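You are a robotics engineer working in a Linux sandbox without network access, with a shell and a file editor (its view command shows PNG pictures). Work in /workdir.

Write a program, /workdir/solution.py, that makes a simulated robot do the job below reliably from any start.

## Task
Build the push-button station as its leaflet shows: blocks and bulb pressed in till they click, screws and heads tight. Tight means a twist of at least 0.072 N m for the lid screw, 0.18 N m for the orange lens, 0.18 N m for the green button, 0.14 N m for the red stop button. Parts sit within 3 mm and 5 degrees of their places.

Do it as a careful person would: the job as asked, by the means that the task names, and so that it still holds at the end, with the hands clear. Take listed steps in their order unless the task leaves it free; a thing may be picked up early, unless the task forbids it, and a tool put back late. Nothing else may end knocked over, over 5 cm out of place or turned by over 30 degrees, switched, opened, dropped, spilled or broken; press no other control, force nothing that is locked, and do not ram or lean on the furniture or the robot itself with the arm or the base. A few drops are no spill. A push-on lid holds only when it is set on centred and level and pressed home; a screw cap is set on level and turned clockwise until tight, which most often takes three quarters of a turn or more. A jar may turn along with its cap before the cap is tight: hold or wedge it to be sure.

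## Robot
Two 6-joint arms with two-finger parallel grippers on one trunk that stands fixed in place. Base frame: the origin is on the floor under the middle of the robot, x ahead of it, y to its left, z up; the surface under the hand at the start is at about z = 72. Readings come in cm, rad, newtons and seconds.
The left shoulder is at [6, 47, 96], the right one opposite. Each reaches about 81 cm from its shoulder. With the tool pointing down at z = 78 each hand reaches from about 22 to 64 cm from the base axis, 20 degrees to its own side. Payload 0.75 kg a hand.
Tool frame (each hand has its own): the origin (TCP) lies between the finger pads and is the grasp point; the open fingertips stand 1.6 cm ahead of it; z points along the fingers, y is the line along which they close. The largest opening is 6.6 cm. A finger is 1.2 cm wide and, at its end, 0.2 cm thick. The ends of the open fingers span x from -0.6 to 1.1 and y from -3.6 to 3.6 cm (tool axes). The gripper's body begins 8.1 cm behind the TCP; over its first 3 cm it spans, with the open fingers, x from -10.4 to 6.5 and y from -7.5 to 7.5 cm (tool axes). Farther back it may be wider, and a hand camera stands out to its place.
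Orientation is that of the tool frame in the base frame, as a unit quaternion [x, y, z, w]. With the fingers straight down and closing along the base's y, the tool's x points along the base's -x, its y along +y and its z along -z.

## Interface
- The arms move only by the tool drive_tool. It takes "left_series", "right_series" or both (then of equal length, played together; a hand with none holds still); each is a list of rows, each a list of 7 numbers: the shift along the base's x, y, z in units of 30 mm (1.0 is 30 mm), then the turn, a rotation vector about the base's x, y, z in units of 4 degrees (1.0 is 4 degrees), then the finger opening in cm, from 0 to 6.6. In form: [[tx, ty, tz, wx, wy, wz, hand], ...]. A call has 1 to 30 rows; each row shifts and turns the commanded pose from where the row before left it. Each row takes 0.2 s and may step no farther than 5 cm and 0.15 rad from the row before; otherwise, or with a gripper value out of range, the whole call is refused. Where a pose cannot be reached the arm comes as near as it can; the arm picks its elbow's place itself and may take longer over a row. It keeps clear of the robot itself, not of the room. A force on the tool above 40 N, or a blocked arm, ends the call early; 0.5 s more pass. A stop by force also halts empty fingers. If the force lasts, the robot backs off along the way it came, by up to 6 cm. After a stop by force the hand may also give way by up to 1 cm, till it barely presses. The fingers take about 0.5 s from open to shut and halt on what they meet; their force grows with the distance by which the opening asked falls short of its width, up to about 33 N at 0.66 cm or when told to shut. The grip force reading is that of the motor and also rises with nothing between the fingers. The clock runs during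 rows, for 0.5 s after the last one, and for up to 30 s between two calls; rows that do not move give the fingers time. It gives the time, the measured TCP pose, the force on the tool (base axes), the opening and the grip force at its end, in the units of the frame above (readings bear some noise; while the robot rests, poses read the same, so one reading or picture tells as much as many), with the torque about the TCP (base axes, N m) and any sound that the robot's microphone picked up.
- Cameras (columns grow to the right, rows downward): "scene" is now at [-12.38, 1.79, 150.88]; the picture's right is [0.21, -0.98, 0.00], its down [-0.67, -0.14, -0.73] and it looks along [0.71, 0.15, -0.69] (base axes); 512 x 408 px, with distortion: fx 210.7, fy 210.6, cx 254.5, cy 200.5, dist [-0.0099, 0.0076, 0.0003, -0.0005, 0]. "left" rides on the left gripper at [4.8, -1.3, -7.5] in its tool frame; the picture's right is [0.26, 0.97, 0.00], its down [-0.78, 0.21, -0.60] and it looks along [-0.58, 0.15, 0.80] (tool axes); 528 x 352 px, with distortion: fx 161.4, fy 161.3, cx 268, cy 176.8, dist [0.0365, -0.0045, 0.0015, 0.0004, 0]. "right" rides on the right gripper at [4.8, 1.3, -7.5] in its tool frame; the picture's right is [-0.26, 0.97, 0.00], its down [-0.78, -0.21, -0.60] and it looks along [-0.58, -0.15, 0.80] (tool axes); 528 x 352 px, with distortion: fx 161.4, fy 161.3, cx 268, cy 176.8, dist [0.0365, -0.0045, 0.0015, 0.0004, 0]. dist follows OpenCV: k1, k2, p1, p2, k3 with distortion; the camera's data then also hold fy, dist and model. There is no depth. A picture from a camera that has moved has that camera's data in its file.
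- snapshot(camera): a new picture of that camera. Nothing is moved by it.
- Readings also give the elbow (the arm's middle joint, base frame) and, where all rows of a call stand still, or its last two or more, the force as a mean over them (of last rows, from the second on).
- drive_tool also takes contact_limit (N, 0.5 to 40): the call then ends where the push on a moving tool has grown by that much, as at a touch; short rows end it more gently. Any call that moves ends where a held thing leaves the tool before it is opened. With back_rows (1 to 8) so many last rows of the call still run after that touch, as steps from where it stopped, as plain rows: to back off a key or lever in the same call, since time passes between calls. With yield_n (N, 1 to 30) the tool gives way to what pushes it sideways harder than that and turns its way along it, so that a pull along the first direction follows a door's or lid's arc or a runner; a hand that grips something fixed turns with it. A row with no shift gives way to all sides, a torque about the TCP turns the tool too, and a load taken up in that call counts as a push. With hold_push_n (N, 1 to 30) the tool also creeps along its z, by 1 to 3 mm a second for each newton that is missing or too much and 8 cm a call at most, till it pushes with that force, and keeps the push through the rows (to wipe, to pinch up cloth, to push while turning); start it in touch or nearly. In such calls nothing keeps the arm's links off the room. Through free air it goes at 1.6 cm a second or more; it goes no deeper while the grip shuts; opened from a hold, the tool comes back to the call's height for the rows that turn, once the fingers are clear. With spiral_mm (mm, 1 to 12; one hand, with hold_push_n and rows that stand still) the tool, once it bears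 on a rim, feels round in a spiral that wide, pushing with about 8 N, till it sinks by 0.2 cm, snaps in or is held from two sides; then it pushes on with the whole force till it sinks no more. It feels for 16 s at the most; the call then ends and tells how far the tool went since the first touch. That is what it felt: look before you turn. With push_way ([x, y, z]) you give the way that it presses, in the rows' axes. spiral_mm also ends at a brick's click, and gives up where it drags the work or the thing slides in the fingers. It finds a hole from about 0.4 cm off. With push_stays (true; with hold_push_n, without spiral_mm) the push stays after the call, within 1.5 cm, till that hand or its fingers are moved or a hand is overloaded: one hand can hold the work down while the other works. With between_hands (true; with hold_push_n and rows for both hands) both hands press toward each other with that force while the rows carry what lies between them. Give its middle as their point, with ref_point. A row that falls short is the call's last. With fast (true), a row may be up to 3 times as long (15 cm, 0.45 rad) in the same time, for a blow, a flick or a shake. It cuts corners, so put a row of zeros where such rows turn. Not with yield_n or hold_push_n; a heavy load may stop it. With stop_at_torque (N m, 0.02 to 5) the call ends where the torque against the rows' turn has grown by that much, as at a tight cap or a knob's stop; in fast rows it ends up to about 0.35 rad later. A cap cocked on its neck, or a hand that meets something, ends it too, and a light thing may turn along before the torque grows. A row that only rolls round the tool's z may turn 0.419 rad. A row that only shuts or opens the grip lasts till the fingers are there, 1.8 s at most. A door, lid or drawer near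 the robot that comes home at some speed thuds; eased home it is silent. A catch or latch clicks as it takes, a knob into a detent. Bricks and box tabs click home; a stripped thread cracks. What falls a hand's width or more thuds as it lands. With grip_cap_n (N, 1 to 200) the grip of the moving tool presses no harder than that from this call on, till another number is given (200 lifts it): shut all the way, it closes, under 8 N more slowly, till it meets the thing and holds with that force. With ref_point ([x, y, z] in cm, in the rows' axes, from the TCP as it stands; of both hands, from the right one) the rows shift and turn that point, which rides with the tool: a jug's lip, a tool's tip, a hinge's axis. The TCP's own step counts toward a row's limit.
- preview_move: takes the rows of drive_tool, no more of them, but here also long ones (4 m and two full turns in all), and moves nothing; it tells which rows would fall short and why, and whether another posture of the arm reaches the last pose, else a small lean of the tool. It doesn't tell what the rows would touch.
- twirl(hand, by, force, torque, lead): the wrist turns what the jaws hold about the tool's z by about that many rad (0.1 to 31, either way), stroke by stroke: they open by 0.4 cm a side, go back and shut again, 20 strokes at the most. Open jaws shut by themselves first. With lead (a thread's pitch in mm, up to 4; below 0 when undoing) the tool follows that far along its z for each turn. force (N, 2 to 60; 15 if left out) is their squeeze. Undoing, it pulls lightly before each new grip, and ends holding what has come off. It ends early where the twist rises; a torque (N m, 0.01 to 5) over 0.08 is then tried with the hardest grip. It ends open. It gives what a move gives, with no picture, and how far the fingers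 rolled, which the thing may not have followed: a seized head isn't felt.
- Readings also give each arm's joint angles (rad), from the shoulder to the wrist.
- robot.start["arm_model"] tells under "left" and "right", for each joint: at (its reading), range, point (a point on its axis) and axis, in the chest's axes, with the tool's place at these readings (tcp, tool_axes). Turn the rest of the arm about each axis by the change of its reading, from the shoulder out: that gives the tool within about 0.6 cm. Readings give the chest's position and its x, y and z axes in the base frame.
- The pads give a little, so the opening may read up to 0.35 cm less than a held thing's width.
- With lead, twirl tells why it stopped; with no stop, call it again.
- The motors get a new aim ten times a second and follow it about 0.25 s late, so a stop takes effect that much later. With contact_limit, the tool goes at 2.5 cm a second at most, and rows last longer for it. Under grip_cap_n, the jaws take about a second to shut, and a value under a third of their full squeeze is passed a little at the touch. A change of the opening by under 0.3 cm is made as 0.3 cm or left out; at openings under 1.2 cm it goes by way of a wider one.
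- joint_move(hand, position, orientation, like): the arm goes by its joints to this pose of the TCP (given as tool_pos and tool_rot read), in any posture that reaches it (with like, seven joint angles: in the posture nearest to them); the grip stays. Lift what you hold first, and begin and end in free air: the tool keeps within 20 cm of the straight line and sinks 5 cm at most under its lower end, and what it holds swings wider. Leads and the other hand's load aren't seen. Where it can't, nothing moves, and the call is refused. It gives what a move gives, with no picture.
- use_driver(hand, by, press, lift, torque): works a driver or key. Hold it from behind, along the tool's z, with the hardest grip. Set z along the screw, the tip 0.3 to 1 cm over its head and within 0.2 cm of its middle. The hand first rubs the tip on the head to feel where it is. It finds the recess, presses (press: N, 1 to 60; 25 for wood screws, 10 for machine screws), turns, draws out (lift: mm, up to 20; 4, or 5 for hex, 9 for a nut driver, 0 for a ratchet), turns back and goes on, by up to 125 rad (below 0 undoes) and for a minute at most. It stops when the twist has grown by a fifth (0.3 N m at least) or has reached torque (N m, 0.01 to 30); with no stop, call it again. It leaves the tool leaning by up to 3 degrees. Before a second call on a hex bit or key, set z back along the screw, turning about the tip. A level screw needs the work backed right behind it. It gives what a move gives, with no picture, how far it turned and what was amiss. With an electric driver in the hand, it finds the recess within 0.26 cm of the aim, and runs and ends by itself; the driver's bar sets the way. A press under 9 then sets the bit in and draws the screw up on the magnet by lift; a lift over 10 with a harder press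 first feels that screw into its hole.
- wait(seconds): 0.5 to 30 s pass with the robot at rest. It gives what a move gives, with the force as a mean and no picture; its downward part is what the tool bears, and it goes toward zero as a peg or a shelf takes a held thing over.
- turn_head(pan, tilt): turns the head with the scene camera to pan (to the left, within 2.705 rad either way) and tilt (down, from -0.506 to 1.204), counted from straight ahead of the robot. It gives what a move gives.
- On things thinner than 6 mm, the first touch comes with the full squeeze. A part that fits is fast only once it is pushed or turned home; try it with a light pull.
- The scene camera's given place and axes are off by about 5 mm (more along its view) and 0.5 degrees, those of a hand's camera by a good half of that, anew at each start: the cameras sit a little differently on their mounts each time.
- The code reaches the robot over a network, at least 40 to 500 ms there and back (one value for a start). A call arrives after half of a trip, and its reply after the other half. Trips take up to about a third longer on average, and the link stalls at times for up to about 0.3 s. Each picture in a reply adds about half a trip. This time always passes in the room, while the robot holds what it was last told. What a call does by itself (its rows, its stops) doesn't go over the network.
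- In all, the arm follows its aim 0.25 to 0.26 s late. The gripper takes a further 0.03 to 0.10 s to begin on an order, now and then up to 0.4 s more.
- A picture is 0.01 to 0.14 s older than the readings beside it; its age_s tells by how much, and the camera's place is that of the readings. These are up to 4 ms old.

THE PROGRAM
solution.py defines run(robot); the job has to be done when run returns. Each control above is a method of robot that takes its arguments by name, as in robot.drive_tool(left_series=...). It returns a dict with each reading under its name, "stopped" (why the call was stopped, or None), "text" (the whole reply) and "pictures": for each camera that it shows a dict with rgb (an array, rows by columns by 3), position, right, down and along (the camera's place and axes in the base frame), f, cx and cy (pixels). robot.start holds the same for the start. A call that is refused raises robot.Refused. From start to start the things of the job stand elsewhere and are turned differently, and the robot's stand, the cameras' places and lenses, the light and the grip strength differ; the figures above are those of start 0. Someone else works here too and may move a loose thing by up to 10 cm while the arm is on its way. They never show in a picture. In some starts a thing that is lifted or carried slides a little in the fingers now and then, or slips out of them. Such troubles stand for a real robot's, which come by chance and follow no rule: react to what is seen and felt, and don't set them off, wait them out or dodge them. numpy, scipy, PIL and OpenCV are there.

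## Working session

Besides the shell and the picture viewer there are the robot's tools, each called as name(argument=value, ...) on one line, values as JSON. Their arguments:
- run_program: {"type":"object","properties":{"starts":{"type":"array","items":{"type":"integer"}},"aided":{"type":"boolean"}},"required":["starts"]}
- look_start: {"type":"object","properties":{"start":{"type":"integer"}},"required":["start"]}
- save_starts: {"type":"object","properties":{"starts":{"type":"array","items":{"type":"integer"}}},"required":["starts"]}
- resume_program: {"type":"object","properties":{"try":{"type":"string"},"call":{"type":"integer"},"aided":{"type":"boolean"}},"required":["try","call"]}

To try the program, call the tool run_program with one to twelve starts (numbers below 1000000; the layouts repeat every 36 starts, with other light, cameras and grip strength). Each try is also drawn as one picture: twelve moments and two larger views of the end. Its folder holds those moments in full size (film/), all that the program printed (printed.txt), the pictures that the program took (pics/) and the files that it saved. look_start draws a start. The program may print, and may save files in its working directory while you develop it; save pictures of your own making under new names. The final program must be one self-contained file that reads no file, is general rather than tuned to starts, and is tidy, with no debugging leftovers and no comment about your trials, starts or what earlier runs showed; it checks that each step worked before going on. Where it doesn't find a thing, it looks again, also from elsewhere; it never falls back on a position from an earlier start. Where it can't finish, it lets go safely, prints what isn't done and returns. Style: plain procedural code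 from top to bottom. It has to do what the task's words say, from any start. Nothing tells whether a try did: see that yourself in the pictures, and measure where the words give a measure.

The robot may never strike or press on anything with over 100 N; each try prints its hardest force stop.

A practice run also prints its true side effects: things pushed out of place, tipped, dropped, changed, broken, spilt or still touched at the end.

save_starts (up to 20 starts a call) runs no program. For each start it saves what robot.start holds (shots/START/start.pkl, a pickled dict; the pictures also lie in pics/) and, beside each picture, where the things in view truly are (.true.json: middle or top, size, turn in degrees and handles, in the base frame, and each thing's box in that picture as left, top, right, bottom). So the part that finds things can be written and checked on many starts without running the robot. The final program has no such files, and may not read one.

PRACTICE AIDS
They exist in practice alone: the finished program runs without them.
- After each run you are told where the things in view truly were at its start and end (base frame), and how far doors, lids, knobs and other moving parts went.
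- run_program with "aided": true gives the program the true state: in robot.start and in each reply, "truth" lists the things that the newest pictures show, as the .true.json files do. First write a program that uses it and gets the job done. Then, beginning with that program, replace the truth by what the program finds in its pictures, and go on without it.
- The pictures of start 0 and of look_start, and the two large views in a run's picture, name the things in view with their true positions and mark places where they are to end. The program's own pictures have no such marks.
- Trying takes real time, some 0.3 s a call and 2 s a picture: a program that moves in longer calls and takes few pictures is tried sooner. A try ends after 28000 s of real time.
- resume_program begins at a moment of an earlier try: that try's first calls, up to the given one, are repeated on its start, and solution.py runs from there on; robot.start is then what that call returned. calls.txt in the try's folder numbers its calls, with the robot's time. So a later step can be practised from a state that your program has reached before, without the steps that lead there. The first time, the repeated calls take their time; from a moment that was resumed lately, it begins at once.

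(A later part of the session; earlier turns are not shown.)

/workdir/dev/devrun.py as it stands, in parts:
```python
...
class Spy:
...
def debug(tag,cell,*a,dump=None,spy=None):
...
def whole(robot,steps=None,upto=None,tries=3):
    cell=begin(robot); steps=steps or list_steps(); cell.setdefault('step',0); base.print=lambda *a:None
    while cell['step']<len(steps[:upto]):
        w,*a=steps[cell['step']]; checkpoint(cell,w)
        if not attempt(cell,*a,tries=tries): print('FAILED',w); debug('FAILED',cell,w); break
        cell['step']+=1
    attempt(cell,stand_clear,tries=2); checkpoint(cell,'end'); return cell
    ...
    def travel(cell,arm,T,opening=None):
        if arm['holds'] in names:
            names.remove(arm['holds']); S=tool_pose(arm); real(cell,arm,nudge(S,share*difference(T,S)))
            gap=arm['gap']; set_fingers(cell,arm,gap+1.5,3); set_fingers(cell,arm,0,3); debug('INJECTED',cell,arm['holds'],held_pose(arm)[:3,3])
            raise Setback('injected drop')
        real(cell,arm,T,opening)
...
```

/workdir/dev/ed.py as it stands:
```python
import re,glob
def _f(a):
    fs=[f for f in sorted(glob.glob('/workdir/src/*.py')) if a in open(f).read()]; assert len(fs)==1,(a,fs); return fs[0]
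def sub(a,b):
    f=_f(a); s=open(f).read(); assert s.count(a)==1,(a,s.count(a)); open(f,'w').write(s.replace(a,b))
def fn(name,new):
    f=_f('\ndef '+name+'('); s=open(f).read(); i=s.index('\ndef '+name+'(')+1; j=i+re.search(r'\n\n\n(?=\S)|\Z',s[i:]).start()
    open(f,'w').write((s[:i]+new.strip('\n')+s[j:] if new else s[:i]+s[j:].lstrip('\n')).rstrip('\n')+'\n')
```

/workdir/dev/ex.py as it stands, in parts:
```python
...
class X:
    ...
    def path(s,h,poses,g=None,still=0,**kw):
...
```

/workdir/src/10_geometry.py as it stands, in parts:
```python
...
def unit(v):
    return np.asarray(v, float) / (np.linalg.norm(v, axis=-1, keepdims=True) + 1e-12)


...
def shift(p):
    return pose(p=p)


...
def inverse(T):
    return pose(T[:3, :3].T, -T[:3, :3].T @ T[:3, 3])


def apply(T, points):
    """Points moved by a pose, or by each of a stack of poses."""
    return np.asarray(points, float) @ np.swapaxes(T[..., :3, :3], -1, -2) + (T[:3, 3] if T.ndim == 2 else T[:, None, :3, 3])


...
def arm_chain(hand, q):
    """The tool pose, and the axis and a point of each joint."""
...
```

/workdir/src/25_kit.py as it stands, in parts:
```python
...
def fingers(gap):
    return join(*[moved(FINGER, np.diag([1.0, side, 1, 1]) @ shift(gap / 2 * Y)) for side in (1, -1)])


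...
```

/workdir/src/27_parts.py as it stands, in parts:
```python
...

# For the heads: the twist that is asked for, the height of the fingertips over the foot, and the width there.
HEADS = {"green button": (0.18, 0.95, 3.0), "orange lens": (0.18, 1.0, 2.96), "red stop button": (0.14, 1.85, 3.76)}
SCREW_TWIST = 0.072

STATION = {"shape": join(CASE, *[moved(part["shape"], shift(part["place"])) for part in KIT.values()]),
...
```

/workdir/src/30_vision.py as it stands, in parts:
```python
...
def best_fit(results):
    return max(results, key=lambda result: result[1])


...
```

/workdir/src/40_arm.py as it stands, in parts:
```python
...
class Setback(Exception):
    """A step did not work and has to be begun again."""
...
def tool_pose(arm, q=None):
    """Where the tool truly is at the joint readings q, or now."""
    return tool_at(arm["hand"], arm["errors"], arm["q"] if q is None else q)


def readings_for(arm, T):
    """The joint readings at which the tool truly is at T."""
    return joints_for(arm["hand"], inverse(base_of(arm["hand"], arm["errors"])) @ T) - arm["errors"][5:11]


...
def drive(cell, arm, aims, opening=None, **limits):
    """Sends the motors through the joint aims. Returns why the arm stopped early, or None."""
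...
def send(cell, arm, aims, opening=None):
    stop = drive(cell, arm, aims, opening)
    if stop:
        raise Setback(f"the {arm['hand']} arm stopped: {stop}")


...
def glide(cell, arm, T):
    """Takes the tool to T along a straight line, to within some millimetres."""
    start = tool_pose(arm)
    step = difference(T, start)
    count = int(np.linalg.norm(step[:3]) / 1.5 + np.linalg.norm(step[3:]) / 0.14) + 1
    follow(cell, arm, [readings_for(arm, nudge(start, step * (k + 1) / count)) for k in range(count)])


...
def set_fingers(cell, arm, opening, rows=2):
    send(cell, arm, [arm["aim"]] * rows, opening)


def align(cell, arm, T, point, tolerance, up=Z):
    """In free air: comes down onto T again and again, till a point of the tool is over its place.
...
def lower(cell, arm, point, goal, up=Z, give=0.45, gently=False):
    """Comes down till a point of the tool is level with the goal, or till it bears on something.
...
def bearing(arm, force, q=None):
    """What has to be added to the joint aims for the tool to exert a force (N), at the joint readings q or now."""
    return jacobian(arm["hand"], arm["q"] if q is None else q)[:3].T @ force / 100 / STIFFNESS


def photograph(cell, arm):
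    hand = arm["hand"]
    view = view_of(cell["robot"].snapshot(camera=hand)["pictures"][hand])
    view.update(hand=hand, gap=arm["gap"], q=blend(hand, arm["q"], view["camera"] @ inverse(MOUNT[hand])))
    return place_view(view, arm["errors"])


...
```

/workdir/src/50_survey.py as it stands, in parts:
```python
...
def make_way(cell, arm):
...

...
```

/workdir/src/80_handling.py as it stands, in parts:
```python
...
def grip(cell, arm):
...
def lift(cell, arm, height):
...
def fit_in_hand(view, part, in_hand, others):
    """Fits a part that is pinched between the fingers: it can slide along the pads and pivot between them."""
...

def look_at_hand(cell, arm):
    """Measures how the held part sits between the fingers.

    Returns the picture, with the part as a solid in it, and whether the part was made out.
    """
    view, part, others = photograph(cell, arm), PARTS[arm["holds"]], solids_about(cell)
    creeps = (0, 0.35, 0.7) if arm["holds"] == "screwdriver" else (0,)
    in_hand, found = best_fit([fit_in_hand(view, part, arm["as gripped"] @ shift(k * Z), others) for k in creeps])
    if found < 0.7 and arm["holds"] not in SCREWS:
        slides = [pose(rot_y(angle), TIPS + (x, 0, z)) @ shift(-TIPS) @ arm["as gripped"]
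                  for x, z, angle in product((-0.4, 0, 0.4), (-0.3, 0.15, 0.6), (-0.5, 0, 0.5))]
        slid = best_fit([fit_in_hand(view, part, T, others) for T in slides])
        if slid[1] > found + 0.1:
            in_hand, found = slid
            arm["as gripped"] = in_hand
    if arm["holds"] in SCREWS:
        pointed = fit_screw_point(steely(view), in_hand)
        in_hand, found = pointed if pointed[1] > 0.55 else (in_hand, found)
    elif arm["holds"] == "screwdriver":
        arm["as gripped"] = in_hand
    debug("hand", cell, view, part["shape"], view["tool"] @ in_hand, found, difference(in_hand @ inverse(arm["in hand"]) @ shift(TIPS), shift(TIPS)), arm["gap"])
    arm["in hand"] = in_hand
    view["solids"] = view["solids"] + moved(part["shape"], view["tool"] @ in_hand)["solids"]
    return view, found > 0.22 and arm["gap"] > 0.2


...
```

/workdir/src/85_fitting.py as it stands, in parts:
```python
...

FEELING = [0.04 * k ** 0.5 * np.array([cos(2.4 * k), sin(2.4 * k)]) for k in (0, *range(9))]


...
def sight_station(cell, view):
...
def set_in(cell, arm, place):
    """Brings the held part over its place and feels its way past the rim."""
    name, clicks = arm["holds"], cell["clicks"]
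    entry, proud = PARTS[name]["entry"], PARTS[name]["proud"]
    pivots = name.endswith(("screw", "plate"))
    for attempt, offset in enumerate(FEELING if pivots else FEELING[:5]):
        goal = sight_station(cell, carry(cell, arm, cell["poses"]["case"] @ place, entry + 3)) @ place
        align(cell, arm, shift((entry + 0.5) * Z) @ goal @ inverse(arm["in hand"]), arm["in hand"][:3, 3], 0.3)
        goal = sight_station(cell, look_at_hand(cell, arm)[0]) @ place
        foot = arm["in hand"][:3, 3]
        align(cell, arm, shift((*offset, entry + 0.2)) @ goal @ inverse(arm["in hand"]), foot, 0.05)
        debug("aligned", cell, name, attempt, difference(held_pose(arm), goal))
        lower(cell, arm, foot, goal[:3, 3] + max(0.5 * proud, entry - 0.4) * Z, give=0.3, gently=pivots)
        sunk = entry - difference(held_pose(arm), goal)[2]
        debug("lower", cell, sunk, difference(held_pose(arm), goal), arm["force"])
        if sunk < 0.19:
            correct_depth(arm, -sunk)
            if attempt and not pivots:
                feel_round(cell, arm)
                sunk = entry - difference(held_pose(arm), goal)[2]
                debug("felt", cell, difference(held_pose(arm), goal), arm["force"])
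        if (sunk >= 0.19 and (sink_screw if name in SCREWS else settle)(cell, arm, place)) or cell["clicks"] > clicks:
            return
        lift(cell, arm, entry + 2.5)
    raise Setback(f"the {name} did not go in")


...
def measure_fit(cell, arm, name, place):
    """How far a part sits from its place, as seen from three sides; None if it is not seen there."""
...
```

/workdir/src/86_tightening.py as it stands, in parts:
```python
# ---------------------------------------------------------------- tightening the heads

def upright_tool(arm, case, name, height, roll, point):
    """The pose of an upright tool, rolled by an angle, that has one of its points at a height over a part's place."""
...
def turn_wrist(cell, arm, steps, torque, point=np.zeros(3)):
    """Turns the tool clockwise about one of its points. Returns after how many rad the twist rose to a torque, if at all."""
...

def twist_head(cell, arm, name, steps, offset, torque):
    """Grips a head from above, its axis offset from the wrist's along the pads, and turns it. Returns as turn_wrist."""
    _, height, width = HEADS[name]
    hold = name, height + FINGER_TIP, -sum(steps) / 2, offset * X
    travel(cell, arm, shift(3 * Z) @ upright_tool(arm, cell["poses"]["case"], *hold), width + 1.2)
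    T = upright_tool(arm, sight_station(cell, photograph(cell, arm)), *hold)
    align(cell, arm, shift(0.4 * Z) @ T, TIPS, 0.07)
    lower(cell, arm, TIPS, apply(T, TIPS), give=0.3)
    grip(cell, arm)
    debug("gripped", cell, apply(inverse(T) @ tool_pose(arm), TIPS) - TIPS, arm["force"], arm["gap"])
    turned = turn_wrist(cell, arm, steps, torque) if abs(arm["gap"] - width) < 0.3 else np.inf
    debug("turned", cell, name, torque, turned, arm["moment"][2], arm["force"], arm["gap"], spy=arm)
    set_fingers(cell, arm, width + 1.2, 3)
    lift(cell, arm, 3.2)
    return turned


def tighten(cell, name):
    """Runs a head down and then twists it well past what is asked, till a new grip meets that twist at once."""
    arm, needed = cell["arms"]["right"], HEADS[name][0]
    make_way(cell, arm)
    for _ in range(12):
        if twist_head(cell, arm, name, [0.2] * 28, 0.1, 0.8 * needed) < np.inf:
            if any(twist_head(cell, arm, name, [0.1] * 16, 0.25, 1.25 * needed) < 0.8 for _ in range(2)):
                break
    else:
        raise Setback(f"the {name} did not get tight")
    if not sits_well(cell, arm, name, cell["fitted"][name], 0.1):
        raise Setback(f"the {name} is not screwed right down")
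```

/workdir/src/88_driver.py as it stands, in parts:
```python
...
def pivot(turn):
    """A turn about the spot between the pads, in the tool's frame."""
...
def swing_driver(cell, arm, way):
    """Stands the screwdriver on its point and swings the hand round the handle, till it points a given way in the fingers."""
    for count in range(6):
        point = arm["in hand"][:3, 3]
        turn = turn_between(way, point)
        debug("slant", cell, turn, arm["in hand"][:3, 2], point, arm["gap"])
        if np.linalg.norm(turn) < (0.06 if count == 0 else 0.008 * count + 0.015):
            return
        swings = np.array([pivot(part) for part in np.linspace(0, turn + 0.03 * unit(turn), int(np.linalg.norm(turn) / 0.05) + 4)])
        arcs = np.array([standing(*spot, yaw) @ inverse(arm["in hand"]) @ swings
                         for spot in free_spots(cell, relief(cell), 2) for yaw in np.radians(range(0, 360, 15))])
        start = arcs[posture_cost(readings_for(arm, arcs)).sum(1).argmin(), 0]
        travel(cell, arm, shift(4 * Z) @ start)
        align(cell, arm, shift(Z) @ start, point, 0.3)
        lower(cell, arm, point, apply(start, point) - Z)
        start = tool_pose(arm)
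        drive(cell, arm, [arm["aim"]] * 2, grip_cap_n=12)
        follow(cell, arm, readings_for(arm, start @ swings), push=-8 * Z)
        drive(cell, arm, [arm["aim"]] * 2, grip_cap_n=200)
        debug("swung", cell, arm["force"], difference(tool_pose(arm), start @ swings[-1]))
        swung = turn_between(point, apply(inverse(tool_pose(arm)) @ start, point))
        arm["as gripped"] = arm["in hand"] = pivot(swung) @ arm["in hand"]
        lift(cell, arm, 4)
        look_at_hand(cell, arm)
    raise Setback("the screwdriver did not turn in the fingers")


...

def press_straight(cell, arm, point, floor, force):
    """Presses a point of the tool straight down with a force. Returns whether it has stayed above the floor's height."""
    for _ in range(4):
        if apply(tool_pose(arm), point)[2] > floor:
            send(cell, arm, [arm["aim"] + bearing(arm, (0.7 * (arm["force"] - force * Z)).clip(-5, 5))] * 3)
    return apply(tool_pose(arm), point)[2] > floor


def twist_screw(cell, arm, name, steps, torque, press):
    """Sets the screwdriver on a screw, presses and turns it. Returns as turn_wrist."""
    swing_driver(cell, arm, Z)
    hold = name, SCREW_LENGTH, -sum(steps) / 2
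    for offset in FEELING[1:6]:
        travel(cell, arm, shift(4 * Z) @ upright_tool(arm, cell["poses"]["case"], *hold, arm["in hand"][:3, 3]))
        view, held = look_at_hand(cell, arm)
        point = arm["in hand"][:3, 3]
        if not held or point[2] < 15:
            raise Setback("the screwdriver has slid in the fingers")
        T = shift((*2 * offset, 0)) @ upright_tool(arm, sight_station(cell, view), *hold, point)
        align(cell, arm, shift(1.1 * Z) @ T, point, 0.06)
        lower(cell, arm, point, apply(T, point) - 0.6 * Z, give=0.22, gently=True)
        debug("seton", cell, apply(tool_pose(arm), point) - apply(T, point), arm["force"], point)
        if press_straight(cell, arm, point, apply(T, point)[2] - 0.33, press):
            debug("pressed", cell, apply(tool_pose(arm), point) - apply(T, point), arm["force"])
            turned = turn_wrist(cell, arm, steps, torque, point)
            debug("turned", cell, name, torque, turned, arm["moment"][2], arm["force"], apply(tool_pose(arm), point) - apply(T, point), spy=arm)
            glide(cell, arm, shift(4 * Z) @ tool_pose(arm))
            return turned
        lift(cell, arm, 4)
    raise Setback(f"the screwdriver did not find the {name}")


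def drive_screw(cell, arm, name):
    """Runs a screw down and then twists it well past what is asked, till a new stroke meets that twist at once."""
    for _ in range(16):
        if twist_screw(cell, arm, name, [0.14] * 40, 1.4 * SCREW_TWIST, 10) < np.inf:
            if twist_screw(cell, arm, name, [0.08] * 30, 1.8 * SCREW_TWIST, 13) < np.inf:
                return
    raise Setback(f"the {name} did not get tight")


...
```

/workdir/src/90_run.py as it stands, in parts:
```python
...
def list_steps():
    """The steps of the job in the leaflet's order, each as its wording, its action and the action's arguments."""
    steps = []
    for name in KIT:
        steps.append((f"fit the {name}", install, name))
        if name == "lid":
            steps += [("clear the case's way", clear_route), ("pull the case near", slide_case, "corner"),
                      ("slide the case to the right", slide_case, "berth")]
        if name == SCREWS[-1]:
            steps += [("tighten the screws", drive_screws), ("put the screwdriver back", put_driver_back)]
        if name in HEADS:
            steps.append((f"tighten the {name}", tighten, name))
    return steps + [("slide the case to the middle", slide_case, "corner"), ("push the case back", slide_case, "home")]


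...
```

```bash
cd /workdir; cat src/45_room* src/50_survey* src/70_planning*
```

```text
# ---------------------------------------------------------------- what stands in the way
# A relief is a map of the highest thing over each spot of the bench.

MAP_CORNER, MAP_STEP, MAP_SIZE = np.array([10.0, -70.0]), 0.2, (450, 700)
BODY_POINTS = np.array([(x, y, -8.1) for x in np.linspace(-10.4, 6.5, 7) for y in np.linspace(-7.5, 7.5, 6)]
                       + [(x, y, -20) for x in (-5, 5) for y in (-4, 4)])


def finger_points(gap):
    return np.array([(x, side * (gap / 2 + y), 1.6 - back)
                     for back in (0, 0.3, 0.6, 1, 1.5, 2.1, 2.8, 3.6, 4.6, 6.2) for side in (1, -1)
                     for x in np.linspace(-0.17 - 0.36 * back, 0.81 + 0.28 * back, 3)
                     for y in (0.1 * back, min(0.22 + 0.43 * back, 2.8))])


def solids_of(cell, name):
    shape, T = {"board": FIXTURES, "case": CASE, "leaflet": EASEL}.get(name) or PARTS[name]["shape"], cell["poses"][name]
    back = inverse(T)
    return [(apply(T, corners), planes @ back) for corners, planes in shape["solids"]]


def solids_about(cell, without=()):
    """The solids of the robot's deck and of everything that is known to stand on the bench."""
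    return [solid for name in cell["poses"] if name not in without for solid in solids_of(cell, name)] + DECK["solids"]


def station_shape(cell):
    return join(CASE, *[moved(PARTS[name]["shape"], T) for name, T in cell["fitted"].items()])


def move_station(cell, T):
    """Notes a new pose of the case, and with it of all that is fitted to it."""
    case = levelled(T, BOARD_TOP)
    cell["poses"].update({name: case @ place for name, place in cell["fitted"].items()}, case=case)


def raised(heights, solids):
    """A relief with some more solids on it."""
    added = np.full(MAP_SIZE, TABLE, np.float32)
    for corners, _ in sorted(solids, key=lambda solid: solid[0][:, 2].max()):
        outline = cv2.convexHull(((corners[:, 1::-1] - MAP_CORNER[::-1]) / MAP_STEP * 16).astype(np.int32))
        cv2.fillConvexPoly(added, outline, corners[:, 2].max(), shift=4)
    return np.maximum(heights, added)


def relief(cell, without=()):
    """The relief as it is ("fine") and with a margin ("wide")."""
    fine = raised(TABLE, solids_about(cell, without))
    return {"fine": fine, "wide": cv2.dilate(fine, cv2.getStructuringElement(cv2.MORPH_ELLIPSE, (17, 17)))}


def height_at(heights, points):
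    cells = np.rint((points[..., :2] - MAP_CORNER) / MAP_STEP).astype(int)
    return heights[cells[..., 0].clip(0, MAP_SIZE[0] - 1), cells[..., 1].clip(0, MAP_SIZE[1] - 1)]


def clearance(heights, T, points):
    """How high above a relief the lowest of some points is, for one pose of them or for many."""
    placed = apply(T, points)
    return (placed[..., 2] - height_at(heights, placed)).min(-1)


def travel(cell, arm, T, opening=None):
    """Takes the tool to T by its joints, lifting it and what it holds over all that lies on the way."""
    if not arm["synced"]:
        synchronise(cell, arm)
    start, end = arm["q"], readings_for(arm, T)
    path = np.linspace(start, end, int((np.abs(end - start) / (0.06, 0.06, 0.1, 0.14, 0.12, 0.14)).max()) + 2)
    cloud = [finger_points(arm["gap"]), BODY_POINTS] + ([] if opening is None else [finger_points(opening)])
    if arm["holds"]:
        cloud.append(apply(arm["in hand"], PARTS[arm["holds"]]["shape"]["edges"][::4, :3]))
    room, tools = relief(cell)["wide"], np.array([tool_pose(arm, q) for q in path])
    lifts = np.pad((1.5 - clearance(room, tools, np.vstack(cloud))).clip(0, 15), 1)
    lifts = np.max([lifts[:-2], lifts[1:-1], lifts[2:]], axis=0)
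    lifts = np.minimum(np.maximum.accumulate(lifts), np.maximum.accumulate(lifts[::-1])[::-1])
    path[:, 1] -= lifts / np.linalg.norm((tools[:, :3, 3] - shoulder(arm["hand"]))[:, :2], axis=1)
    follow(cell, arm, [*path, end], opening)
# ---------------------------------------------------------------- survey and calibration

def pointing(hand, place, tilt, swing=0.0, roll=0.0):
    """A tool pose whose fingers lean by tilt, away from the shoulder and then swung aside (degrees)."""
    x, y = (np.asarray(place) - shoulder(hand))[:2]
    swing = radians(swing) * SIDE[hand]
    return pose(rot_z(atan2(y, x) + swing) @ rot_y(-radians(tilt)) @ DOWN @ rot_z(swing + radians(roll) * SIDE[hand]), place)


def viewpoint(cell, arm, spot, ahead, tilt=0.0, swing=0.0, roll=0.0):
    """A tool pose that points at a spot from a distance; it leans or stands back as far as reach and room ask."""
    room, cloud = relief(cell)["wide"], np.vstack([finger_points(6.6), BODY_POINTS])
    for _ in range(60):
        T = pointing(arm["hand"], spot, tilt, swing, roll) @ shift(-ahead * Z)
        q = readings_for(arm, T)
        if q[2] < 0.6 or q[1] > 1.15:
            tilt, swing, ahead = min(tilt + 3, 50), 0.9 * swing, ahead + (tilt == 50)
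        elif q[4] < 0.35:
            tilt -= 3
        elif clearance(room, T, cloud) < 1.5:
            ahead += 1
        else:
            break
    return T


def park(cell, arm):
    T = pointing(arm["hand"], (38, 46 * SIDE[arm["hand"]], 100), 10)
    if np.linalg.norm(difference(T, tool_pose(arm))[:3]) > 6:
        travel(cell, arm, T)


def other_arm(cell, arm):
    return next(other for other in cell["arms"].values() if other is not arm)


def make_way(cell, arm):
    park(cell, other_arm(cell, arm))


def find_case(view):
    """Roughly where a view from the head shows the case's grey base amid the board's wood."""
    xs, ys = np.meshgrid(np.arange(15, 85, 0.5), np.arange(-45, 45, 0.5), indexing="ij")
    ground = sample(view["rgb"].astype(np.float32), project(view, np.stack([xs, ys, 0 * xs + 74.5], -1))[0]) + 8
    warmth = np.log(ground[..., 0] / ground[..., 2])
    wood = np.where(warmth > np.median(warmth[warmth > 0.3]) + 0.35, 0.25, warmth.clip(0.15, 0.5))
    guesses = []
    for yaw in np.radians(np.arange(-30, 31, 10)):
        grid = np.abs(np.stack(np.meshgrid(*[np.arange(-16, 16.1, 0.5)] * 2, indexing="ij"), -1) @ rot_z(yaw)[:2, :2])
        inside, around = (grid < (5.5, 11.5)).all(-1), (grid < (8, 14.5)).all(-1)
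        around &= ~inside
        score = cv2.filter2D(wood, -1, (around / around.sum() - inside / inside.sum()).astype(np.float32))
        guesses.append((score.max(), standing(xs.flat[score.argmax()], ys.flat[score.argmax()], BOARD_TOP, yaw)))
    return max(guesses, key=lambda guess: guess[0])[1]


def find_leaflet(view, board):
    """Roughly where a view from the head shows the bright leaflet behind the board."""
    edges = LEAFLET["edges"][::2]
    inward = unit(np.cross(edges[:, 6:9], edges[:, 3:6]))
    poses = np.array([board @ standing(x, y, TABLE - BOARD_TOP, radians(yaw))
                      for x, y, yaw in product(range(18, 38), range(-26, 27), range(-24, 25, 4))])
    brightness = view["rgb"].min(2).astype(np.float32)
    inside, outside = (sample(brightness, project(view, apply(poses, edges[:, :3] + k * inward))[0]) for k in (0.8, -0.8))
    return poses[(inside - outside).clip(-30, 60).mean(1).argmax()]


def find_station(cell):
    """Rough places of the case, the board and the leaflet, from the head's camera."""
    poses = cell["poses"]
    for tilt in (0.9, 1.05, 0.75):
        take_readings(cell, cell["robot"].turn_head(pan=0.0, tilt=tilt))
        view = view_of(cell["robot"].snapshot(camera="scene")["pictures"]["scene"])
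        guesses = [find_case(view)] + [poses[name] for name in poses if name == "case"]
        case, case_found, _ = best_fit([fit([view], station_shape(cell), T, lying_near(T, 1, 5), (4, 3, 2)) for T in guesses])
        guesses = [case @ shift(-4 * X)] + [poses[name] for name in poses if name == "board"]
        board, board_found, _ = best_fit([fit([view], BOARD, T, lying_near(T, 2, 5), (8, 4, 2)) for T in guesses])
        if case_found > 0.3 and board_found > 0.3:
            poses.update(board=levelled(board, BOARD_TOP), leaflet=find_leaflet(view, board))
            move_station(cell, case)
            return
    raise Setback("the case was not found")


def lying_near(T, shift_sd, turn_sd):
    return near_pose(T, (shift_sd, shift_sd, 0.01), (0.05, 0.05, turn_sd))


def survey_poses(cell, arm):
    """Poses from which a hand sees its side of the bench."""
    side, board = SIDE[arm["hand"]], cell["poses"]["board"]
    stops = [(-12, 38, 20, 0, 0, 0), (2, 40, 20, 0, 0, 60), (15, 35, 20, 10, 0, -20), (15, 20, 19, 10, 0, -30),
             (13, 4, 19, 20, 0, -40), (0, 20, 19, 0, 0, 40), (-13, 20, 19, 0, 0, -30), (-13, 2, 19, 0, 0, -50)]
    return [viewpoint(cell, arm, apply(board, (x, y * side, 0)), *rest) for x, y, *rest in stops]


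def calibration_poses(cell, arm):
    """Poses from which a hand sees the case, with its wrist bent and rolled in many ways."""
    side, case = SIDE[arm["hand"]], cell["poses"]["case"]
    stops = [(-7, -4, 11, 35, -60, -60), (-7, 8, 9, 0, 0, -150), (3, 7, 10, 35, 70, -70), (5, -4, 10, 40, 0, 0),
             (-1, 1, 10, 20, 0, 80), (-12, 14, 10, -20, 0, 150)]
    return [viewpoint(cell, arm, apply(case, (x, y * side, 4)), *rest) for x, y, *rest in stops]


def close_poses(cell, arm, spot, without=()):
    """Poses from which a hand sees a spot from near by and from three sides, as free from other things as can be."""
    others, choices = solids_about(cell, without), []
    for turn in (0, 45, -45, 90, -90):
        poses = [viewpoint(cell, arm, spot, 6, tilt, swing - turn, turn - swing) for tilt, swing in ((15, 70), (0, 0), (15, -70))]
        eyes = [(T @ MOUNT[arm["hand"]])[:3, 3] for T in poses]
        choices.append((sum(hidden(eye, spot + np.array([X, -X, Y, -Y]) + 0.6 * Z, others).sum() for eye in eyes), poses))
        if not choices[-1][0]:
            break
    return min(choices, key=lambda choice: choice[0])[1]


def look_from(cell, arm, poses):
    make_way(cell, arm)
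    views = []
    for T in poses:
        travel(cell, arm, T, 6.6)
        views.append(photograph(cell, arm))
    return views


def camera_offset(hand, views):
    """How the camera sits on its mount, from the outline of the open fingers in the mean of several pictures."""
    view = {**views[0], "tone": np.mean([v["tone"] for v in views], axis=0), "camera": MOUNT[hand], "solids": []}
    outline = moved({**fingers(view["gap"]), "solids": []}, inverse(MOUNT[hand]))
    starts = [shift((x, y, z)) @ MOUNT[hand] for x in (-0.3, 0.3) for y in (-0.3, 0.3) for z in (-0.7, 0, 0.7)]
    fits = [fit([view], outline, T, near_pose(MOUNT[hand], 0.5, 0.2), (24, 12, 5, 2)) for T in starts]
    T = best_fit(fits)[0]
    return difference(MOUNT[hand] @ inverse(T) @ MOUNT[hand], MOUNT[hand])


def locate_camera(view, scene):
    """The pose of a camera that may be some degrees off, from the edges of the scene; and the share found."""
    camera = view["camera"]
    seen = moved(scene, inverse(camera))
    turns = [(0, 0, 0), (1, 1, 1), (1, -1, -1), (-1, 1, -1), (-1, -1, 1)]
    fits = [fit([view], seen, camera @ pose(rot(0.04 * np.array(turn))), near_pose(camera, 1, 5), (14, 8, 4, 2))
            for turn in turns]
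    T, found, _ = best_fit(fits)
    return camera @ inverse(T) @ camera, found


def camera_slopes(view, errors):
    """How the camera of a view is nudged by each of its arm's errors."""
    here = camera_at(view["hand"], errors, view["q"])
    return np.stack([difference(camera_at(view["hand"], errors + 1e-5 * axis, view["q"]), here) / 1e-5
                     for axis in np.eye(17)], axis=1)


def calibrate(cell, arm, views):
    """Finds an arm's errors from its pictures of the board and the case."""
    hand, poses = arm["hand"], cell["poses"]
    expected, spread = np.r_[np.zeros(11), camera_offset(hand, views)], np.r_[ERROR_SPREAD[:11], [1e-4] * 6]
    scene = join(moved(BOARD, poses["board"]), moved(station_shape(cell), poses["case"]))
    located = [(view, *locate_camera(place_view(view, expected), scene)) for view in views]
    trust = 1 / np.r_[[0.15] * 3, [0.006] * 3]
    slopes = np.array([camera_slopes(view, expected) * trust[:, None] for view in views])
    misses = np.array([difference(camera, view["camera"]) * trust for view, camera, _ in located])
    weights = quality = np.array([found ** 4 for _, _, found in located]) / 0.6 ** 4
    for _ in range(8):
        normal = np.einsum("n,nij,nik->jk", weights, slopes, slopes) + np.diag(spread ** -2.0)
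        change = np.linalg.solve(normal, np.einsum("n,nij,ni->j", weights, slopes, misses))
        weights = quality / (1 + ((misses - slopes @ change) ** 2).mean(1))
    arm["errors"] = expected + change


def adjust_together(cell, views):
    """Refines both arms' errors and the places of board and case on all edges. Returns the lesser share found."""
    spread = np.r_[ERROR_SPREAD[:11], ERROR_SPREAD[:11], [0.7, 0.7, 0.03] * 2]
    columns = {"left": slice(0, 11), "right": slice(11, 22), "board": slice(22, 25), "case": slice(25, 28)}
    arms, poses, shapes = cell["arms"], cell["poses"], {"board": BOARD, "case": station_shape(cell)}
    for reach in (5, 3, 2, 2):
        evidence = []
        for view in views:
            errors = arms[view["hand"]]["errors"]
            by_errors = camera_slopes(place_view(view, errors), errors)[:, :11]
            for name, shape in shapes.items():
                slopes, *rest = edge_evidence(view, shape, poses[name], reach)
                lever = np.cross(poses[name][:3, 3] - view["camera"][:3, 3], slopes[:, :3])
                wide = np.zeros((len(slopes), len(spread)))
                wide[:, columns[view["hand"]]] = -np.c_[slopes[:, :3], slopes[:, 3:] + lever] @ by_errors
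                wide[:, columns[name]] = slopes[:, [0, 1, 5]]
                evidence.append((wide, *rest))
        known = np.r_[arms["left"]["errors"][:11], arms["right"]["errors"][:11], np.zeros(6)] / spread
        step = best_step(evidence, 3 * known, np.diag(3 / spread), reach)[0]
        for hand, arm in arms.items():
            arm["errors"][:11] += step[columns[hand]]
        for name in shapes:
            poses[name] = nudge(poses[name], np.insert(step[columns[name]], 2, [0, 0, 0]))
    move_station(cell, poses["case"])
    for view in views:
        place_view(view, arms[view["hand"]]["errors"])
    return min(edges_found(views, shape, poses[name]) for name, shape in shapes.items())


def survey(cell):
    """Looks over the whole bench with both hands, to calibrate them and to place the station. Returns the pictures."""
    arms, poses = cell["arms"].values(), cell["poses"]
    for arm in arms:
        park(cell, arm)
    for afresh in ("case" not in poses, True, True):
        if afresh:
            find_station(cell)
        views = []
        for arm in arms:
            own = look_from(cell, arm, survey_poses(cell, arm) + calibration_poses(cell, arm))
            if afresh:
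                calibrate(cell, arm, own)
            park(cell, arm)
            views += own
        found = adjust_together(cell, views)
        debug("survey", cell, found, dump=views)
        if found > 0.4:
            poses["leaflet"] = fit(views, LEAFLET, poses["leaflet"], lying_near(poses["leaflet"], 1, 3), (12, 6, 3))[0]
            return views
    raise Setback("the arms could not be calibrated")
# ---------------------------------------------------------------- planning grips and regrips

def grips_of(part):
    """Every way to hold a part: the tool's poses in the part's frame, the widths gripped and the costs."""
    grips = []
    for middle, axis, width, cost in part["grips"]:
        points = finger_points(width + 0.15)
        for turn, flip, bite in product(np.radians(range(0, 360, 10)), (1, -1), part["bites"]):
            along = rot(turn * axis) @ (np.cross(Y, axis) if axis[2] else -Z)
            R = np.c_[np.cross(flip * axis, along), flip * axis, along]
            G = pose(R, middle - R @ (PAD_X, 0, FINGER_TIP - bite))
            placed = apply(G, points)
            if not any(((placed @ planes[:, :3].T + planes[:, 3]).max(1) < 0).any() for _, planes in part["shape"]["solids"]):
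                grips.append((G, width, cost + 1.5 * (part["bites"][0] - bite)))
    return [np.array(column) for column in zip(*grips)]


def alike(part, T):
    """The poses in which a part looks as it does at T, as far as they matter for gripping it."""
    turns = part["turns"]
    if turns == ROUND and abs(T[2, 2]) < 0.75:
        T, turns = T @ pose(rot_z(atan2(T[2, 1], T[2, 0]))), 2
    return [T @ pose(rot_z(2 * pi * k / turns)) for k in range(turns)]


def posture_cost(q):
    """High where the arm is near its limits or nearly straight in the elbow or the wrist."""
    within = ((q > JOINT_LOW + 0.1) & (q < JOINT_HIGH - (0.1, 0.01, 0.1, 0.1, 0.1, 0.1))).all(-1)
    within &= (q[..., 2] > 0.5) & (np.abs(q[..., 3]) < 2) & (q[..., 4] > 0.22)
    return np.where(within, 6 * (1.05 - q[..., 2]).clip(0) ** 2 + 3 * (0.75 - q[..., 4]).clip(0) ** 2
                    + 30 * (q[..., 1] - 1.18).clip(0) + 0.01 * q[..., 5] ** 2, np.inf)


def holding_costs(arm, room, poses, grips):
    """For each pose of a part and each grip, how awkward it is to take the part or to let it go."""
    tools, widths, _ = grips
    heights = np.einsum("pi,gij->pgj", poses[:, 2, :3], tools[:, :3, :3])
    costs = np.full(heights.shape[:2], np.inf)
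    for width in np.unique(widths):
        p, g = np.nonzero((heights[..., 2] < -0.45) & (np.abs(heights[..., 1]) < 0.6) & (widths == width))
        T = poses[p] @ tools[g]
        cost = posture_cost(readings_for(arm, T)) + 0.4 * np.arccos(-T[:, 2, 2].clip(-1, 1)) ** 2 + 2 * T[:, 2, 1] ** 2
        p, g, T, cost = (column[np.isfinite(cost)] for column in (p, g, T, cost))
        tight = clearance(room["fine"], T, np.vstack([finger_points(width + 0.1), finger_points(width + 0.6)]))
        spread = clearance(room["fine"], T, finger_points(width + 1.5))
        body = clearance(room["wide"], T, BODY_POINTS)
        cost += 4 * (0.15 - tight).clip(0) + 0.3 * (spread < 0) + 0.7 * (1 - body).clip(0) ** 2
        costs[p, g] = np.where((tight > 0) & (body > -1.5), cost, np.inf)
    return costs


def free_spots(cell, room, radius):
    """Bare spots of the bench on which a part can be put down: one handy for each arm and two between them."""
    heights = raised(room["fine"], moved(join(DRIVER_BAY, *cell["lanes"]), cell["poses"]["board"])["solids"])
    points = np.dstack([*(np.indices(MAP_SIZE) * MAP_STEP + MAP_CORNER[:, None, None]), heights])
    levels = [np.uint8((np.abs(heights - level) < 0.05) & on_bench(cell, points)) for level in (BOARD_TOP, TABLE)]
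    space = sum(cv2.distanceTransform(bare, cv2.DIST_L2, 5) for bare in levels) * MAP_STEP - 1.5 * levels[1]
    space, points = space[::5, ::5], points[::5, ::5]
    left, right = (np.linalg.norm((points - shoulder(hand))[..., :2], axis=-1) for hand in SIDE)
    cramped = 4 * (radius + 3.5 - space).clip(0) + 1000 * (space < radius + 0.7)
    spots = []
    for cost in (np.abs(left - 44), np.abs(right - 44), 2 * np.maximum(left, right), 2 * np.maximum(left, right)):
        if cramped.min() < 1000:
            spots.append(points.reshape(-1, 3)[(cost + cramped + 0.05 * np.abs(points[..., 1])).argmin()])
            cramped = cramped + 1000 * (np.linalg.norm(points - spots[-1], axis=-1) < 5)
    return spots


def resting_places(cell, room, part):
    """Poses in which a part can be put down, each with its cost."""
    return [(resting(part, R, spot, spot[2]), 1.5 + 0.3 * k) for spot in free_spots(cell, room, part["radius"])
            for k, up in enumerate(part["rests"][:part["steady"]]) for R in turned_up(part, [up])]


def plan(cell, name, goals):
    """The first move of the easiest way to bring a part to one of the goal poses, with regrips where needed."""
    part, room = PARTS[name], relief(cell, [name])
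    arms, grips = list(cell["arms"].values()), grips_of(part)
    for stops in ([], resting_places(cell, room, part)):
        places = [(cell["poses"][name], np.inf)] + [(T, 0) for T in goals] + stops
        owner, poses = map(np.array, zip(*[(k, T) for k, (place, _) in enumerate(places) for T in alike(part, place)]))
        final = (owner > 0) & (owner <= len(goals))
        costs = np.array([holding_costs(arm, room, poses, grips) for arm in arms]) * (1 + final[:, None])
        costs += 6 * (name in SCREWS) * np.outer(final, np.arccos(-grips[0][:, 2, 2].clip(-1, 1)) ** 2)
        tolls, remaining = np.array([toll for _, toll in places])[owner], np.where(final, 0, np.inf)
        for _ in range(4):
            leaving = costs + remaining[:, None]
            taking = costs + leaving.min(1, keepdims=True) + grips[2]
            best = np.minimum.reduceat(taking.min((0, 2)), np.searchsorted(owner, range(len(places))))
            remaining = np.where(final, 0, best[owner] + tolls)
        if best[0] < 1.7:
            break
    if not np.isfinite(best[0]):
        raise Setback(f"there is no way to take the {name} to its place")
    first = taking[:, owner == 0]
    hand, start, grip = np.unravel_index(first.argmin(), first.shape)
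    end = leaving[hand, :, grip].argmin()
    return {"arm": arms[hand], "from": poses[start], "to": poses[end], "final": final[end], "grip": grips[0][grip],
            "width": grips[1][grip], "cost": best[0]}


def costs_as_held(cell, arm, poses):
    """How awkward it is to bring the held part to each of some poses, as it now sits in the hand."""
    grips = [np.array([inverse(arm["in hand"])]), np.array([arm["gap"]]), None]
    return holding_costs(arm, relief(cell), np.array(poses), grips)[:, 0]
```

```bash
cd /workdir; grep -l "turned right screw 0.058" runs/*/trace.txt; r=$(grep -l "turned right screw 0.058" runs/*/trace.txt | head -1); cat $(dirname $r)/solution.py; grep -n "screw" /tmp/src_025/27_parts.py /tmp/src_030/27_parts.py | cut -c1-250; cat /tmp/src_025/86_tightening.py; grep -E "gripped|turned" $r | sed -E "s/ +/ /g" | head -12
```

```text
runs/026_start0/trace.txt
runs/026_start34/trace.txt
runs/026_start4/trace.txt
runs/026_start6/trace.txt
runs/026_start9/trace.txt
import sys; sys.path.insert(0,'/workdir/dev')
from devrun import *
def ladder(cell,name):
    needed=THREADS[name][0]
    arm = min(cell["arms"].values(), key=lambda arm: upright_cost(arm, np.r_[cell["poses"][name][:2, 3], BOARD_TOP + 8]))
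    make_way(cell, arm)
    for _ in range(8):
        if stroke(cell, arm, name, [0.2] * 28, 0.1, 0.8 * needed) is not None: break
    debug('SNUG',cell)
    for steps,t in (([.1]*16,.07),([.1]*16,.09),([.1]*16,.11),([.3]*10,.11),([.3]*10,.14),([.3]*10,.18),([.1]*16,.09)):
        stroke(cell,arm,name,steps,.25,t)
    measure_fit(cell,arm,name,cell['fitted'][name])
def run(robot):
    whole(robot,[(install,'lid'),(bring_near,'case'),(install,'right screw'),(ladder,'right screw'),(install,'left screw'),(ladder,'left screw')])
/tmp/src_025/27_parts.py:40:    "left screw": {**LID_SCREW, "colour": "steel", "place": (0, SCREW_SPAN, CASE_TOP + LID_TOP - 3.65)},
/tmp/src_025/27_parts.py:41:    "right screw": {**LID_SCREW, "colour": "steel", "place": (0, -SCREW_SPAN, CASE_TOP + LID_TOP - 3.65)},
/tmp/src_025/27_parts.py:52:THREADS = {"left screw": (0.072, 3.73, 0.86), "right screw": (0.072, 3.73, 0.86), "green button": (0.18, 0.95, 3.0),
/tmp/src_030/27_parts.py:8:    entry: how high over its place it meets the rim. proud: how high it may stand before it is pressed or screwed home.
/tmp/src_030/27_parts.py:48:    "right screw": {**LID_SCREW, "colour": "steel", "place": (0, -SCREW_SPAN, FACE - SHANK)},
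/tmp/src_030/27_parts.py:49:    "left screw": {**LID_SCREW, "colour": "steel", "place": (0, SCREW_SPAN, FACE - SHANK)},
/tmp/src_030/27_parts.py:60:THREADS = {"left screw": (0.072, 3.72, 0.86), "right screw": (0.072, 3.72, 0.86), "green button": (0.18, 0.95, 3.0),
# ---------------------------------------------------------------- tightening

def take_upright(cell, arm, name, roll, offset):
    """Grips a threaded part from straight above, with its axis offset from the wrist's along the pads."""
    _, height, width = THREADS[name]

    def tool_for(case):
        spot = apply(case, PARTS[name]["place"] + (height + FINGER_TIP) * Z)
        return pointing(arm["hand"], spot, 0) @ pose(rot_z(roll)) @ shift(-offset * X)

    travel(cell, arm, shift(3 * Z) @ tool_for(cell["poses"]["case"]), width + 1.2)
    T = tool_for(sight_station(cell, photograph(cell, arm)))
    align(cell, arm, shift(0.4 * Z) @ T, TIPS, 0.07)
    lower(cell, arm, TIPS, apply(T, TIPS), give=0.3)
    grip(cell, arm, 200)
    debug("gripped", cell, apply(inverse(T) @ tool_pose(arm), TIPS) - TIPS, arm["force"], arm["gap"])


def turn(cell, arm, step, count, **limits):
    """Rolls the wrist clockwise. Returns why it stopped early, or None."""
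    way = -SIDE[arm["hand"]] * np.eye(6)[5]
    return drive(cell, arm, [arm["aim"] + way * step * (k + 1) for k in range(count)], **limits)


def release(cell, arm, opening):
    set_fingers(cell, arm, opening, 3)
    shift_command(cell, arm, [k * Z for k in (0.5, 1.2, 2.2, 3.2)])
[313 549s] gripped [0.01 0.053 0.031] [0.37 0.13 2.12] 0.78
[315 556s] turned right screw 0.058 5.592 False 0.05 [0.1 1. 3.2] 0.78 [(77.9, 54.0)]
[325 577s] gripped [ 0.029 0.043 -0.019] [0.76 0.22 6.24] 0.78
[327 583s] turned right screw 0.058 5.592 False 0.01 [ 0.3 -1. 0.1] 0.78 [(77.9, 95.0)]
[339 607s] gripped [-0.028 0.057 0.066] [-0.19 0.84 6.59] 0.78
[341 612s] turned right screw 0.058 2.515 True -0.04 [-0.3 0.2 2.3] 0.78 [(77.8, -46.0)]
[353 627s] gripped [ 0.036 -0.029 0.082] [-1.07 -0.41 5.13] 0.76
[355 634s] turned right screw 0.07 1.598 False 0.06 [ 0.2 0.4 10.6] 0.78 [(77.8, 223.0)]
[367 654s] gripped [-0.06 0.003 0.031] [ 0.32 -0.38 1.59] 0.78
[369 659s] turned right screw 0.09 1.595 False 0.07 [ 1.4 -1.7 7.6] 0.78 [(77.8, 131.0)]
[379 674s] gripped [0.026 0.016 0.094] [0.9 0.6 2.71] 0.78
[381 679s] turned right screw 0.11 1.594 False 0.04 [ 0.7 -0.9 1.5] 0.78 [(77.8, 40.0)]
```

```bash
cd /workdir; cp -r src /tmp/src_038; cd dev; python - <<'EOF'
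from ed import *
sub('''# For the heads: the twist that is asked for, the height of the fingertips over the foot, and the width there.
HEADS = {"green button": (0.18, 0.95, 3.0), "orange lens": (0.18, 1.0, 2.96), "red stop button": (0.14, 1.85, 3.76)}
SCREW_TWIST = 0.072
''','''# For what is screwed in: the twist that is asked for, the height of the fingertips over the foot, and the width there.
HEADS = {"green button": (0.18, 0.95, 3.0), "orange lens": (0.18, 1.0, 2.96), "red stop button": (0.14, 1.85, 3.76)}
THREADS = {**HEADS, **dict.fromkeys(SCREWS, (0.072, 3.72, 0.86))}
''')
sub("# ---------------------------------------------------------------- tightening the heads","# ---------------------------------------------------------------- turning with the fingers")
fn('twist_head','''
def twist_head(cell, arm, name, steps, offset, torque):
    """Grips a head from above, its axis offset from the wrist's along the pads, and turns it. Returns as turn_wrist."""
    _, height, width = THREADS[name]
    hold = name, height + FINGER_TIP, -sum(steps) / 2, offset * X
    travel(cell, arm, shift(3 * Z) @ upright_tool(arm, cell["poses"]["case"], *hold), width + 1.2)
    T = upright_tool(arm, sight_station(cell, photograph(cell, arm)), *hold)
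    align(cell, arm, shift(0.4 * Z) @ T, TIPS, 0.07)
    lower(cell, arm, TIPS, apply(T, TIPS), give=0.3)
    grip(cell, arm)
    debug("gripped", cell, apply(inverse(T) @ tool_pose(arm), TIPS) - TIPS, arm["force"], arm["gap"])
    turned = turn_wrist(cell, arm, steps, torque) if abs(arm["gap"] - width) < 0.3 else np.inf
    debug("turned", cell, name, torque, turned, arm["moment"][2], arm["force"], arm["gap"], spy=arm)
    set_fingers(cell, arm, width + 1.2, 3)
    lift(cell, arm, 3.2)
    return turned


def run_down(cell, name):
    """Turns a screw in with the fingers, till it is seen to be down or they can do no more."""
    arm = cell["arms"]["right"]
    make_way(cell, arm)
    for strokes in (5, 3):
        for _ in range(strokes):
            twist_head(cell, arm, name, [0.2] * 29, 0.1, 0.2)
        off = measure_fit(cell, arm, name, cell["fitted"][name])
        if off is not None and off[2] < 0.15:
            return
''')
fn('press_straight','''
def set_on(cell, arm, T, point, force):
    """Brings a point of the tool onto its place at T by the shoulder alone, so that it cannot stray, and presses it down."""
    _, axes, points = arm_chain(arm["hand"], readings_for(arm, T))
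    rise = np.cross(apply(T, point) - points[1], axes[1])
    miss = align(cell, arm, shift(0.7 * unit(rise)) @ T, point, 0.05, unit(rise))
    dip = np.eye(6)[1] * (1.3 + miss @ unit(rise)) / np.linalg.norm(rise)
    send(cell, arm, np.linspace(arm["aim"], arm["aim"] + dip, 5)[1:])
    debug("seton", cell, apply(tool_pose(arm), point) - apply(T, point), arm["force"], point, miss - (miss @ unit(rise)) * unit(rise))
    send(cell, arm, [arm["aim"] + bearing(arm, -k * force * Z) for k in (0.5, 1)])
    debug("pressed", cell, apply(tool_pose(arm), point) - apply(T, point), arm["force"])
''')
fn('twist_screw','''
def twist_screw(cell, arm, name, offset):
    """Sets the screwdriver on a screw and turns it. Returns whether it has twice met a twist well past what is asked."""
    swing_driver(cell, arm, Z)
    hold, needed = (name, SCREW_LENGTH + 0.25, -2.9), THREADS[name][0]
    travel(cell, arm, shift(3 * Z) @ upright_tool(arm, cell["poses"]["case"], *hold, arm["in hand"][:3, 3]))
    view, held = look_at_hand(cell, arm)
    point = arm["in hand"][:3, 3]
    if not held or point[2] < 15:
        raise Setback("the screwdriver has slid in the fingers")
    T = shift((*offset, 0)) @ upright_tool(arm, sight_station(cell, view), *hold, point)
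    set_on(cell, arm, T, point, 8)
    turned = turn_wrist(cell, arm, [0.14] * 36, 1.5 * needed, point)
    debug("turned", cell, name, 1.5 * needed, turned, arm["moment"][2], arm["force"], apply(tool_pose(arm), point) - apply(T, point), spy=arm)
    if turned < np.inf:
        send(cell, arm, [arm["q"] + sag(arm["hand"], arm["q"]) + bearing(arm, -16 * Z)] * 2)
        debug("again", cell, apply(tool_pose(arm), point) - apply(T, point), arm["force"], arm["moment"][2])
        turned = turn_wrist(cell, arm, [0.07] * 10, 1.8 * needed, point)
        debug("confirm", cell, name, 1.8 * needed, turned, arm["moment"][2], arm["force"], apply(tool_pose(arm), point) - apply(T, point), spy=arm)
    glide(cell, arm, shift(3 * Z) @ tool_pose(arm))
    return turned < np.inf
''')
fn('drive_screw','''
def drive_screw(cell, arm, name):
    """Feels round for a screw's recess, till the screw is tight."""
    if not any(twist_screw(cell, arm, name, offset) for offset in spiral(0.06, 24)):
        raise Setback(f"the {name} did not get tight")
''')
sub('''FEELING = [0.04 * k ** 0.5 * np.array([cos(2.4 * k), sin(2.4 * k)]) for k in (0, *range(9))]
''','''def spiral(step, count):
    """Offsets that cover a disc evenly, from its middle outward."""
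    return [step * k ** 0.5 * np.array([cos(2.4 * k), sin(2.4 * k)]) for k in (0, *range(count - 1))]
''')
sub("enumerate(FEELING if pivots else FEELING[:5])","enumerate(spiral(0.04, 10 if pivots else 5))")
sub('''            steps += [("tighten the screws", drive_screws), ("put the screwdriver back", put_driver_back)]''',
'''            steps += [(f"turn the {screw} in", run_down, screw) for screw in SCREWS]
            steps += [("tighten the screws", drive_screws), ("put the screwdriver back", put_driver_back)]''')
# swing: multi start
sub('''def look_at_hand(cell, arm):
    """Measures how the held part sits between the fingers.
''','''def look_at_hand(cell, arm, guesses=()):
    """Measures how the held part sits between the fingers: about as it was gripped, or as in one of the guesses.
''')
sub('''    in_hand, found = best_fit([fit_in_hand(view, part, arm["as gripped"] @ shift(k * Z), others) for k in creeps])
''','''    starts = [T @ shift(k * Z) for T in (arm["as gripped"], *guesses) for k in creeps]
    in_hand, found = best_fit([fit_in_hand(view, part, T, others) for T in starts])
''')
sub('''        arm["as gripped"] = arm["in hand"] = pivot(swung) @ arm["in hand"]
        lift(cell, arm, 4)
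        look_at_hand(cell, arm)
''','''        guesses = [pivot(share * swung) @ arm["in hand"] for share in (1, 0.75, 0.5, 0.25, 0)]
        arm["as gripped"] = arm["in hand"] = guesses[0]
        lift(cell, arm, 4)
        look_at_hand(cell, arm, guesses[1:])
''')
sub('''        start = tool_pose(arm)
        drive(cell, arm, [arm["aim"]] * 2, grip_cap_n=12)
''','''        debug("stood", cell, apply(tool_pose(arm), point) - apply(start, point), apply(start, point), arm["force"])
        start = tool_pose(arm)
        drive(cell, arm, [arm["aim"]] * 2, grip_cap_n=12)
''')
EOF
grep -n "FEELING\|SCREW_TWIST" ../src/*; sed -n 1,8p ../src/85_fitting.py; python - <<'EOF'
import sys; sys.path.insert(0,'/workdir/dev')
from base import *
for k,s in enumerate(list_steps()): print(k,s[0])
EOF
grep CHECK ../runs/036_start31/trace.txt
```

```text
# ---------------------------------------------------------------- fitting parts
# A "place" is a part's pose in the frame of the case.

def spiral(step, count):
    """Offsets that cover a disc evenly, from its middle outward."""
    return [step * k ** 0.5 * np.array([cos(2.4 * k), sin(2.4 * k)]) for k in (0, *range(count - 1))]


0 fit the white lamp block
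1 fit the green switch block
2 fit the red switch block
3 fit the bulb
4 fit the lid
5 clear the case's way
6 pull the case near
7 slide the case to the right
8 fit the right screw
9 fit the left screw
10 turn the right screw in
11 turn the left screw in
12 tighten the screws
13 put the screwdriver back
14 fit the black plate
15 fit the white plate
16 fit the red plate
17 fit the green button
18 tighten the green button
19 fit the orange lens
20 tighten the orange lens
21 fit the red stop button
22 tighten the red stop button
23 slide the case to the middle
24 push the case back
[0 0s] CHECKPOINT fit the lid cpu 1 real 0
[183 335s] CHECKPOINT clear the case's way cpu 25 real 277
[270 493s] CHECKPOINT pull the case near cpu 34 real 397
[297 534s] CHECKPOINT slide the case to the right cpu 34 real 463
[324 566s] CHECKPOINT fit the right screw cpu 35 real 510
[384 649s] CHECKPOINT fit the left screw cpu 37 real 605
[462 760s] CHECKPOINT tighten the screws cpu 39 real 729
[1783 3155s] CHECKPOINT end cpu 118 real 4357
```

```bash
cd /workdir/dev; python - <<'EOF'
from ed import *
sub("[0.2] * 29, 0.1, 0.2)","[0.2] * 28, 0.1, 0.2)")
sub("SCREW_LENGTH + 0.25, -2.9)","SCREW_LENGTH + 0.25, -2.8)")
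sub("[0.14] * 36, 1.5","[0.14] * 35, 1.5")
EOF
cat > ../solution.py <<'EOF'
import sys; sys.path.insert(0,'/workdir/dev')
from devrun import *
def run(robot):
    whole(robot,list_steps()[4:14])
EOF
```

```text
(no output)
```

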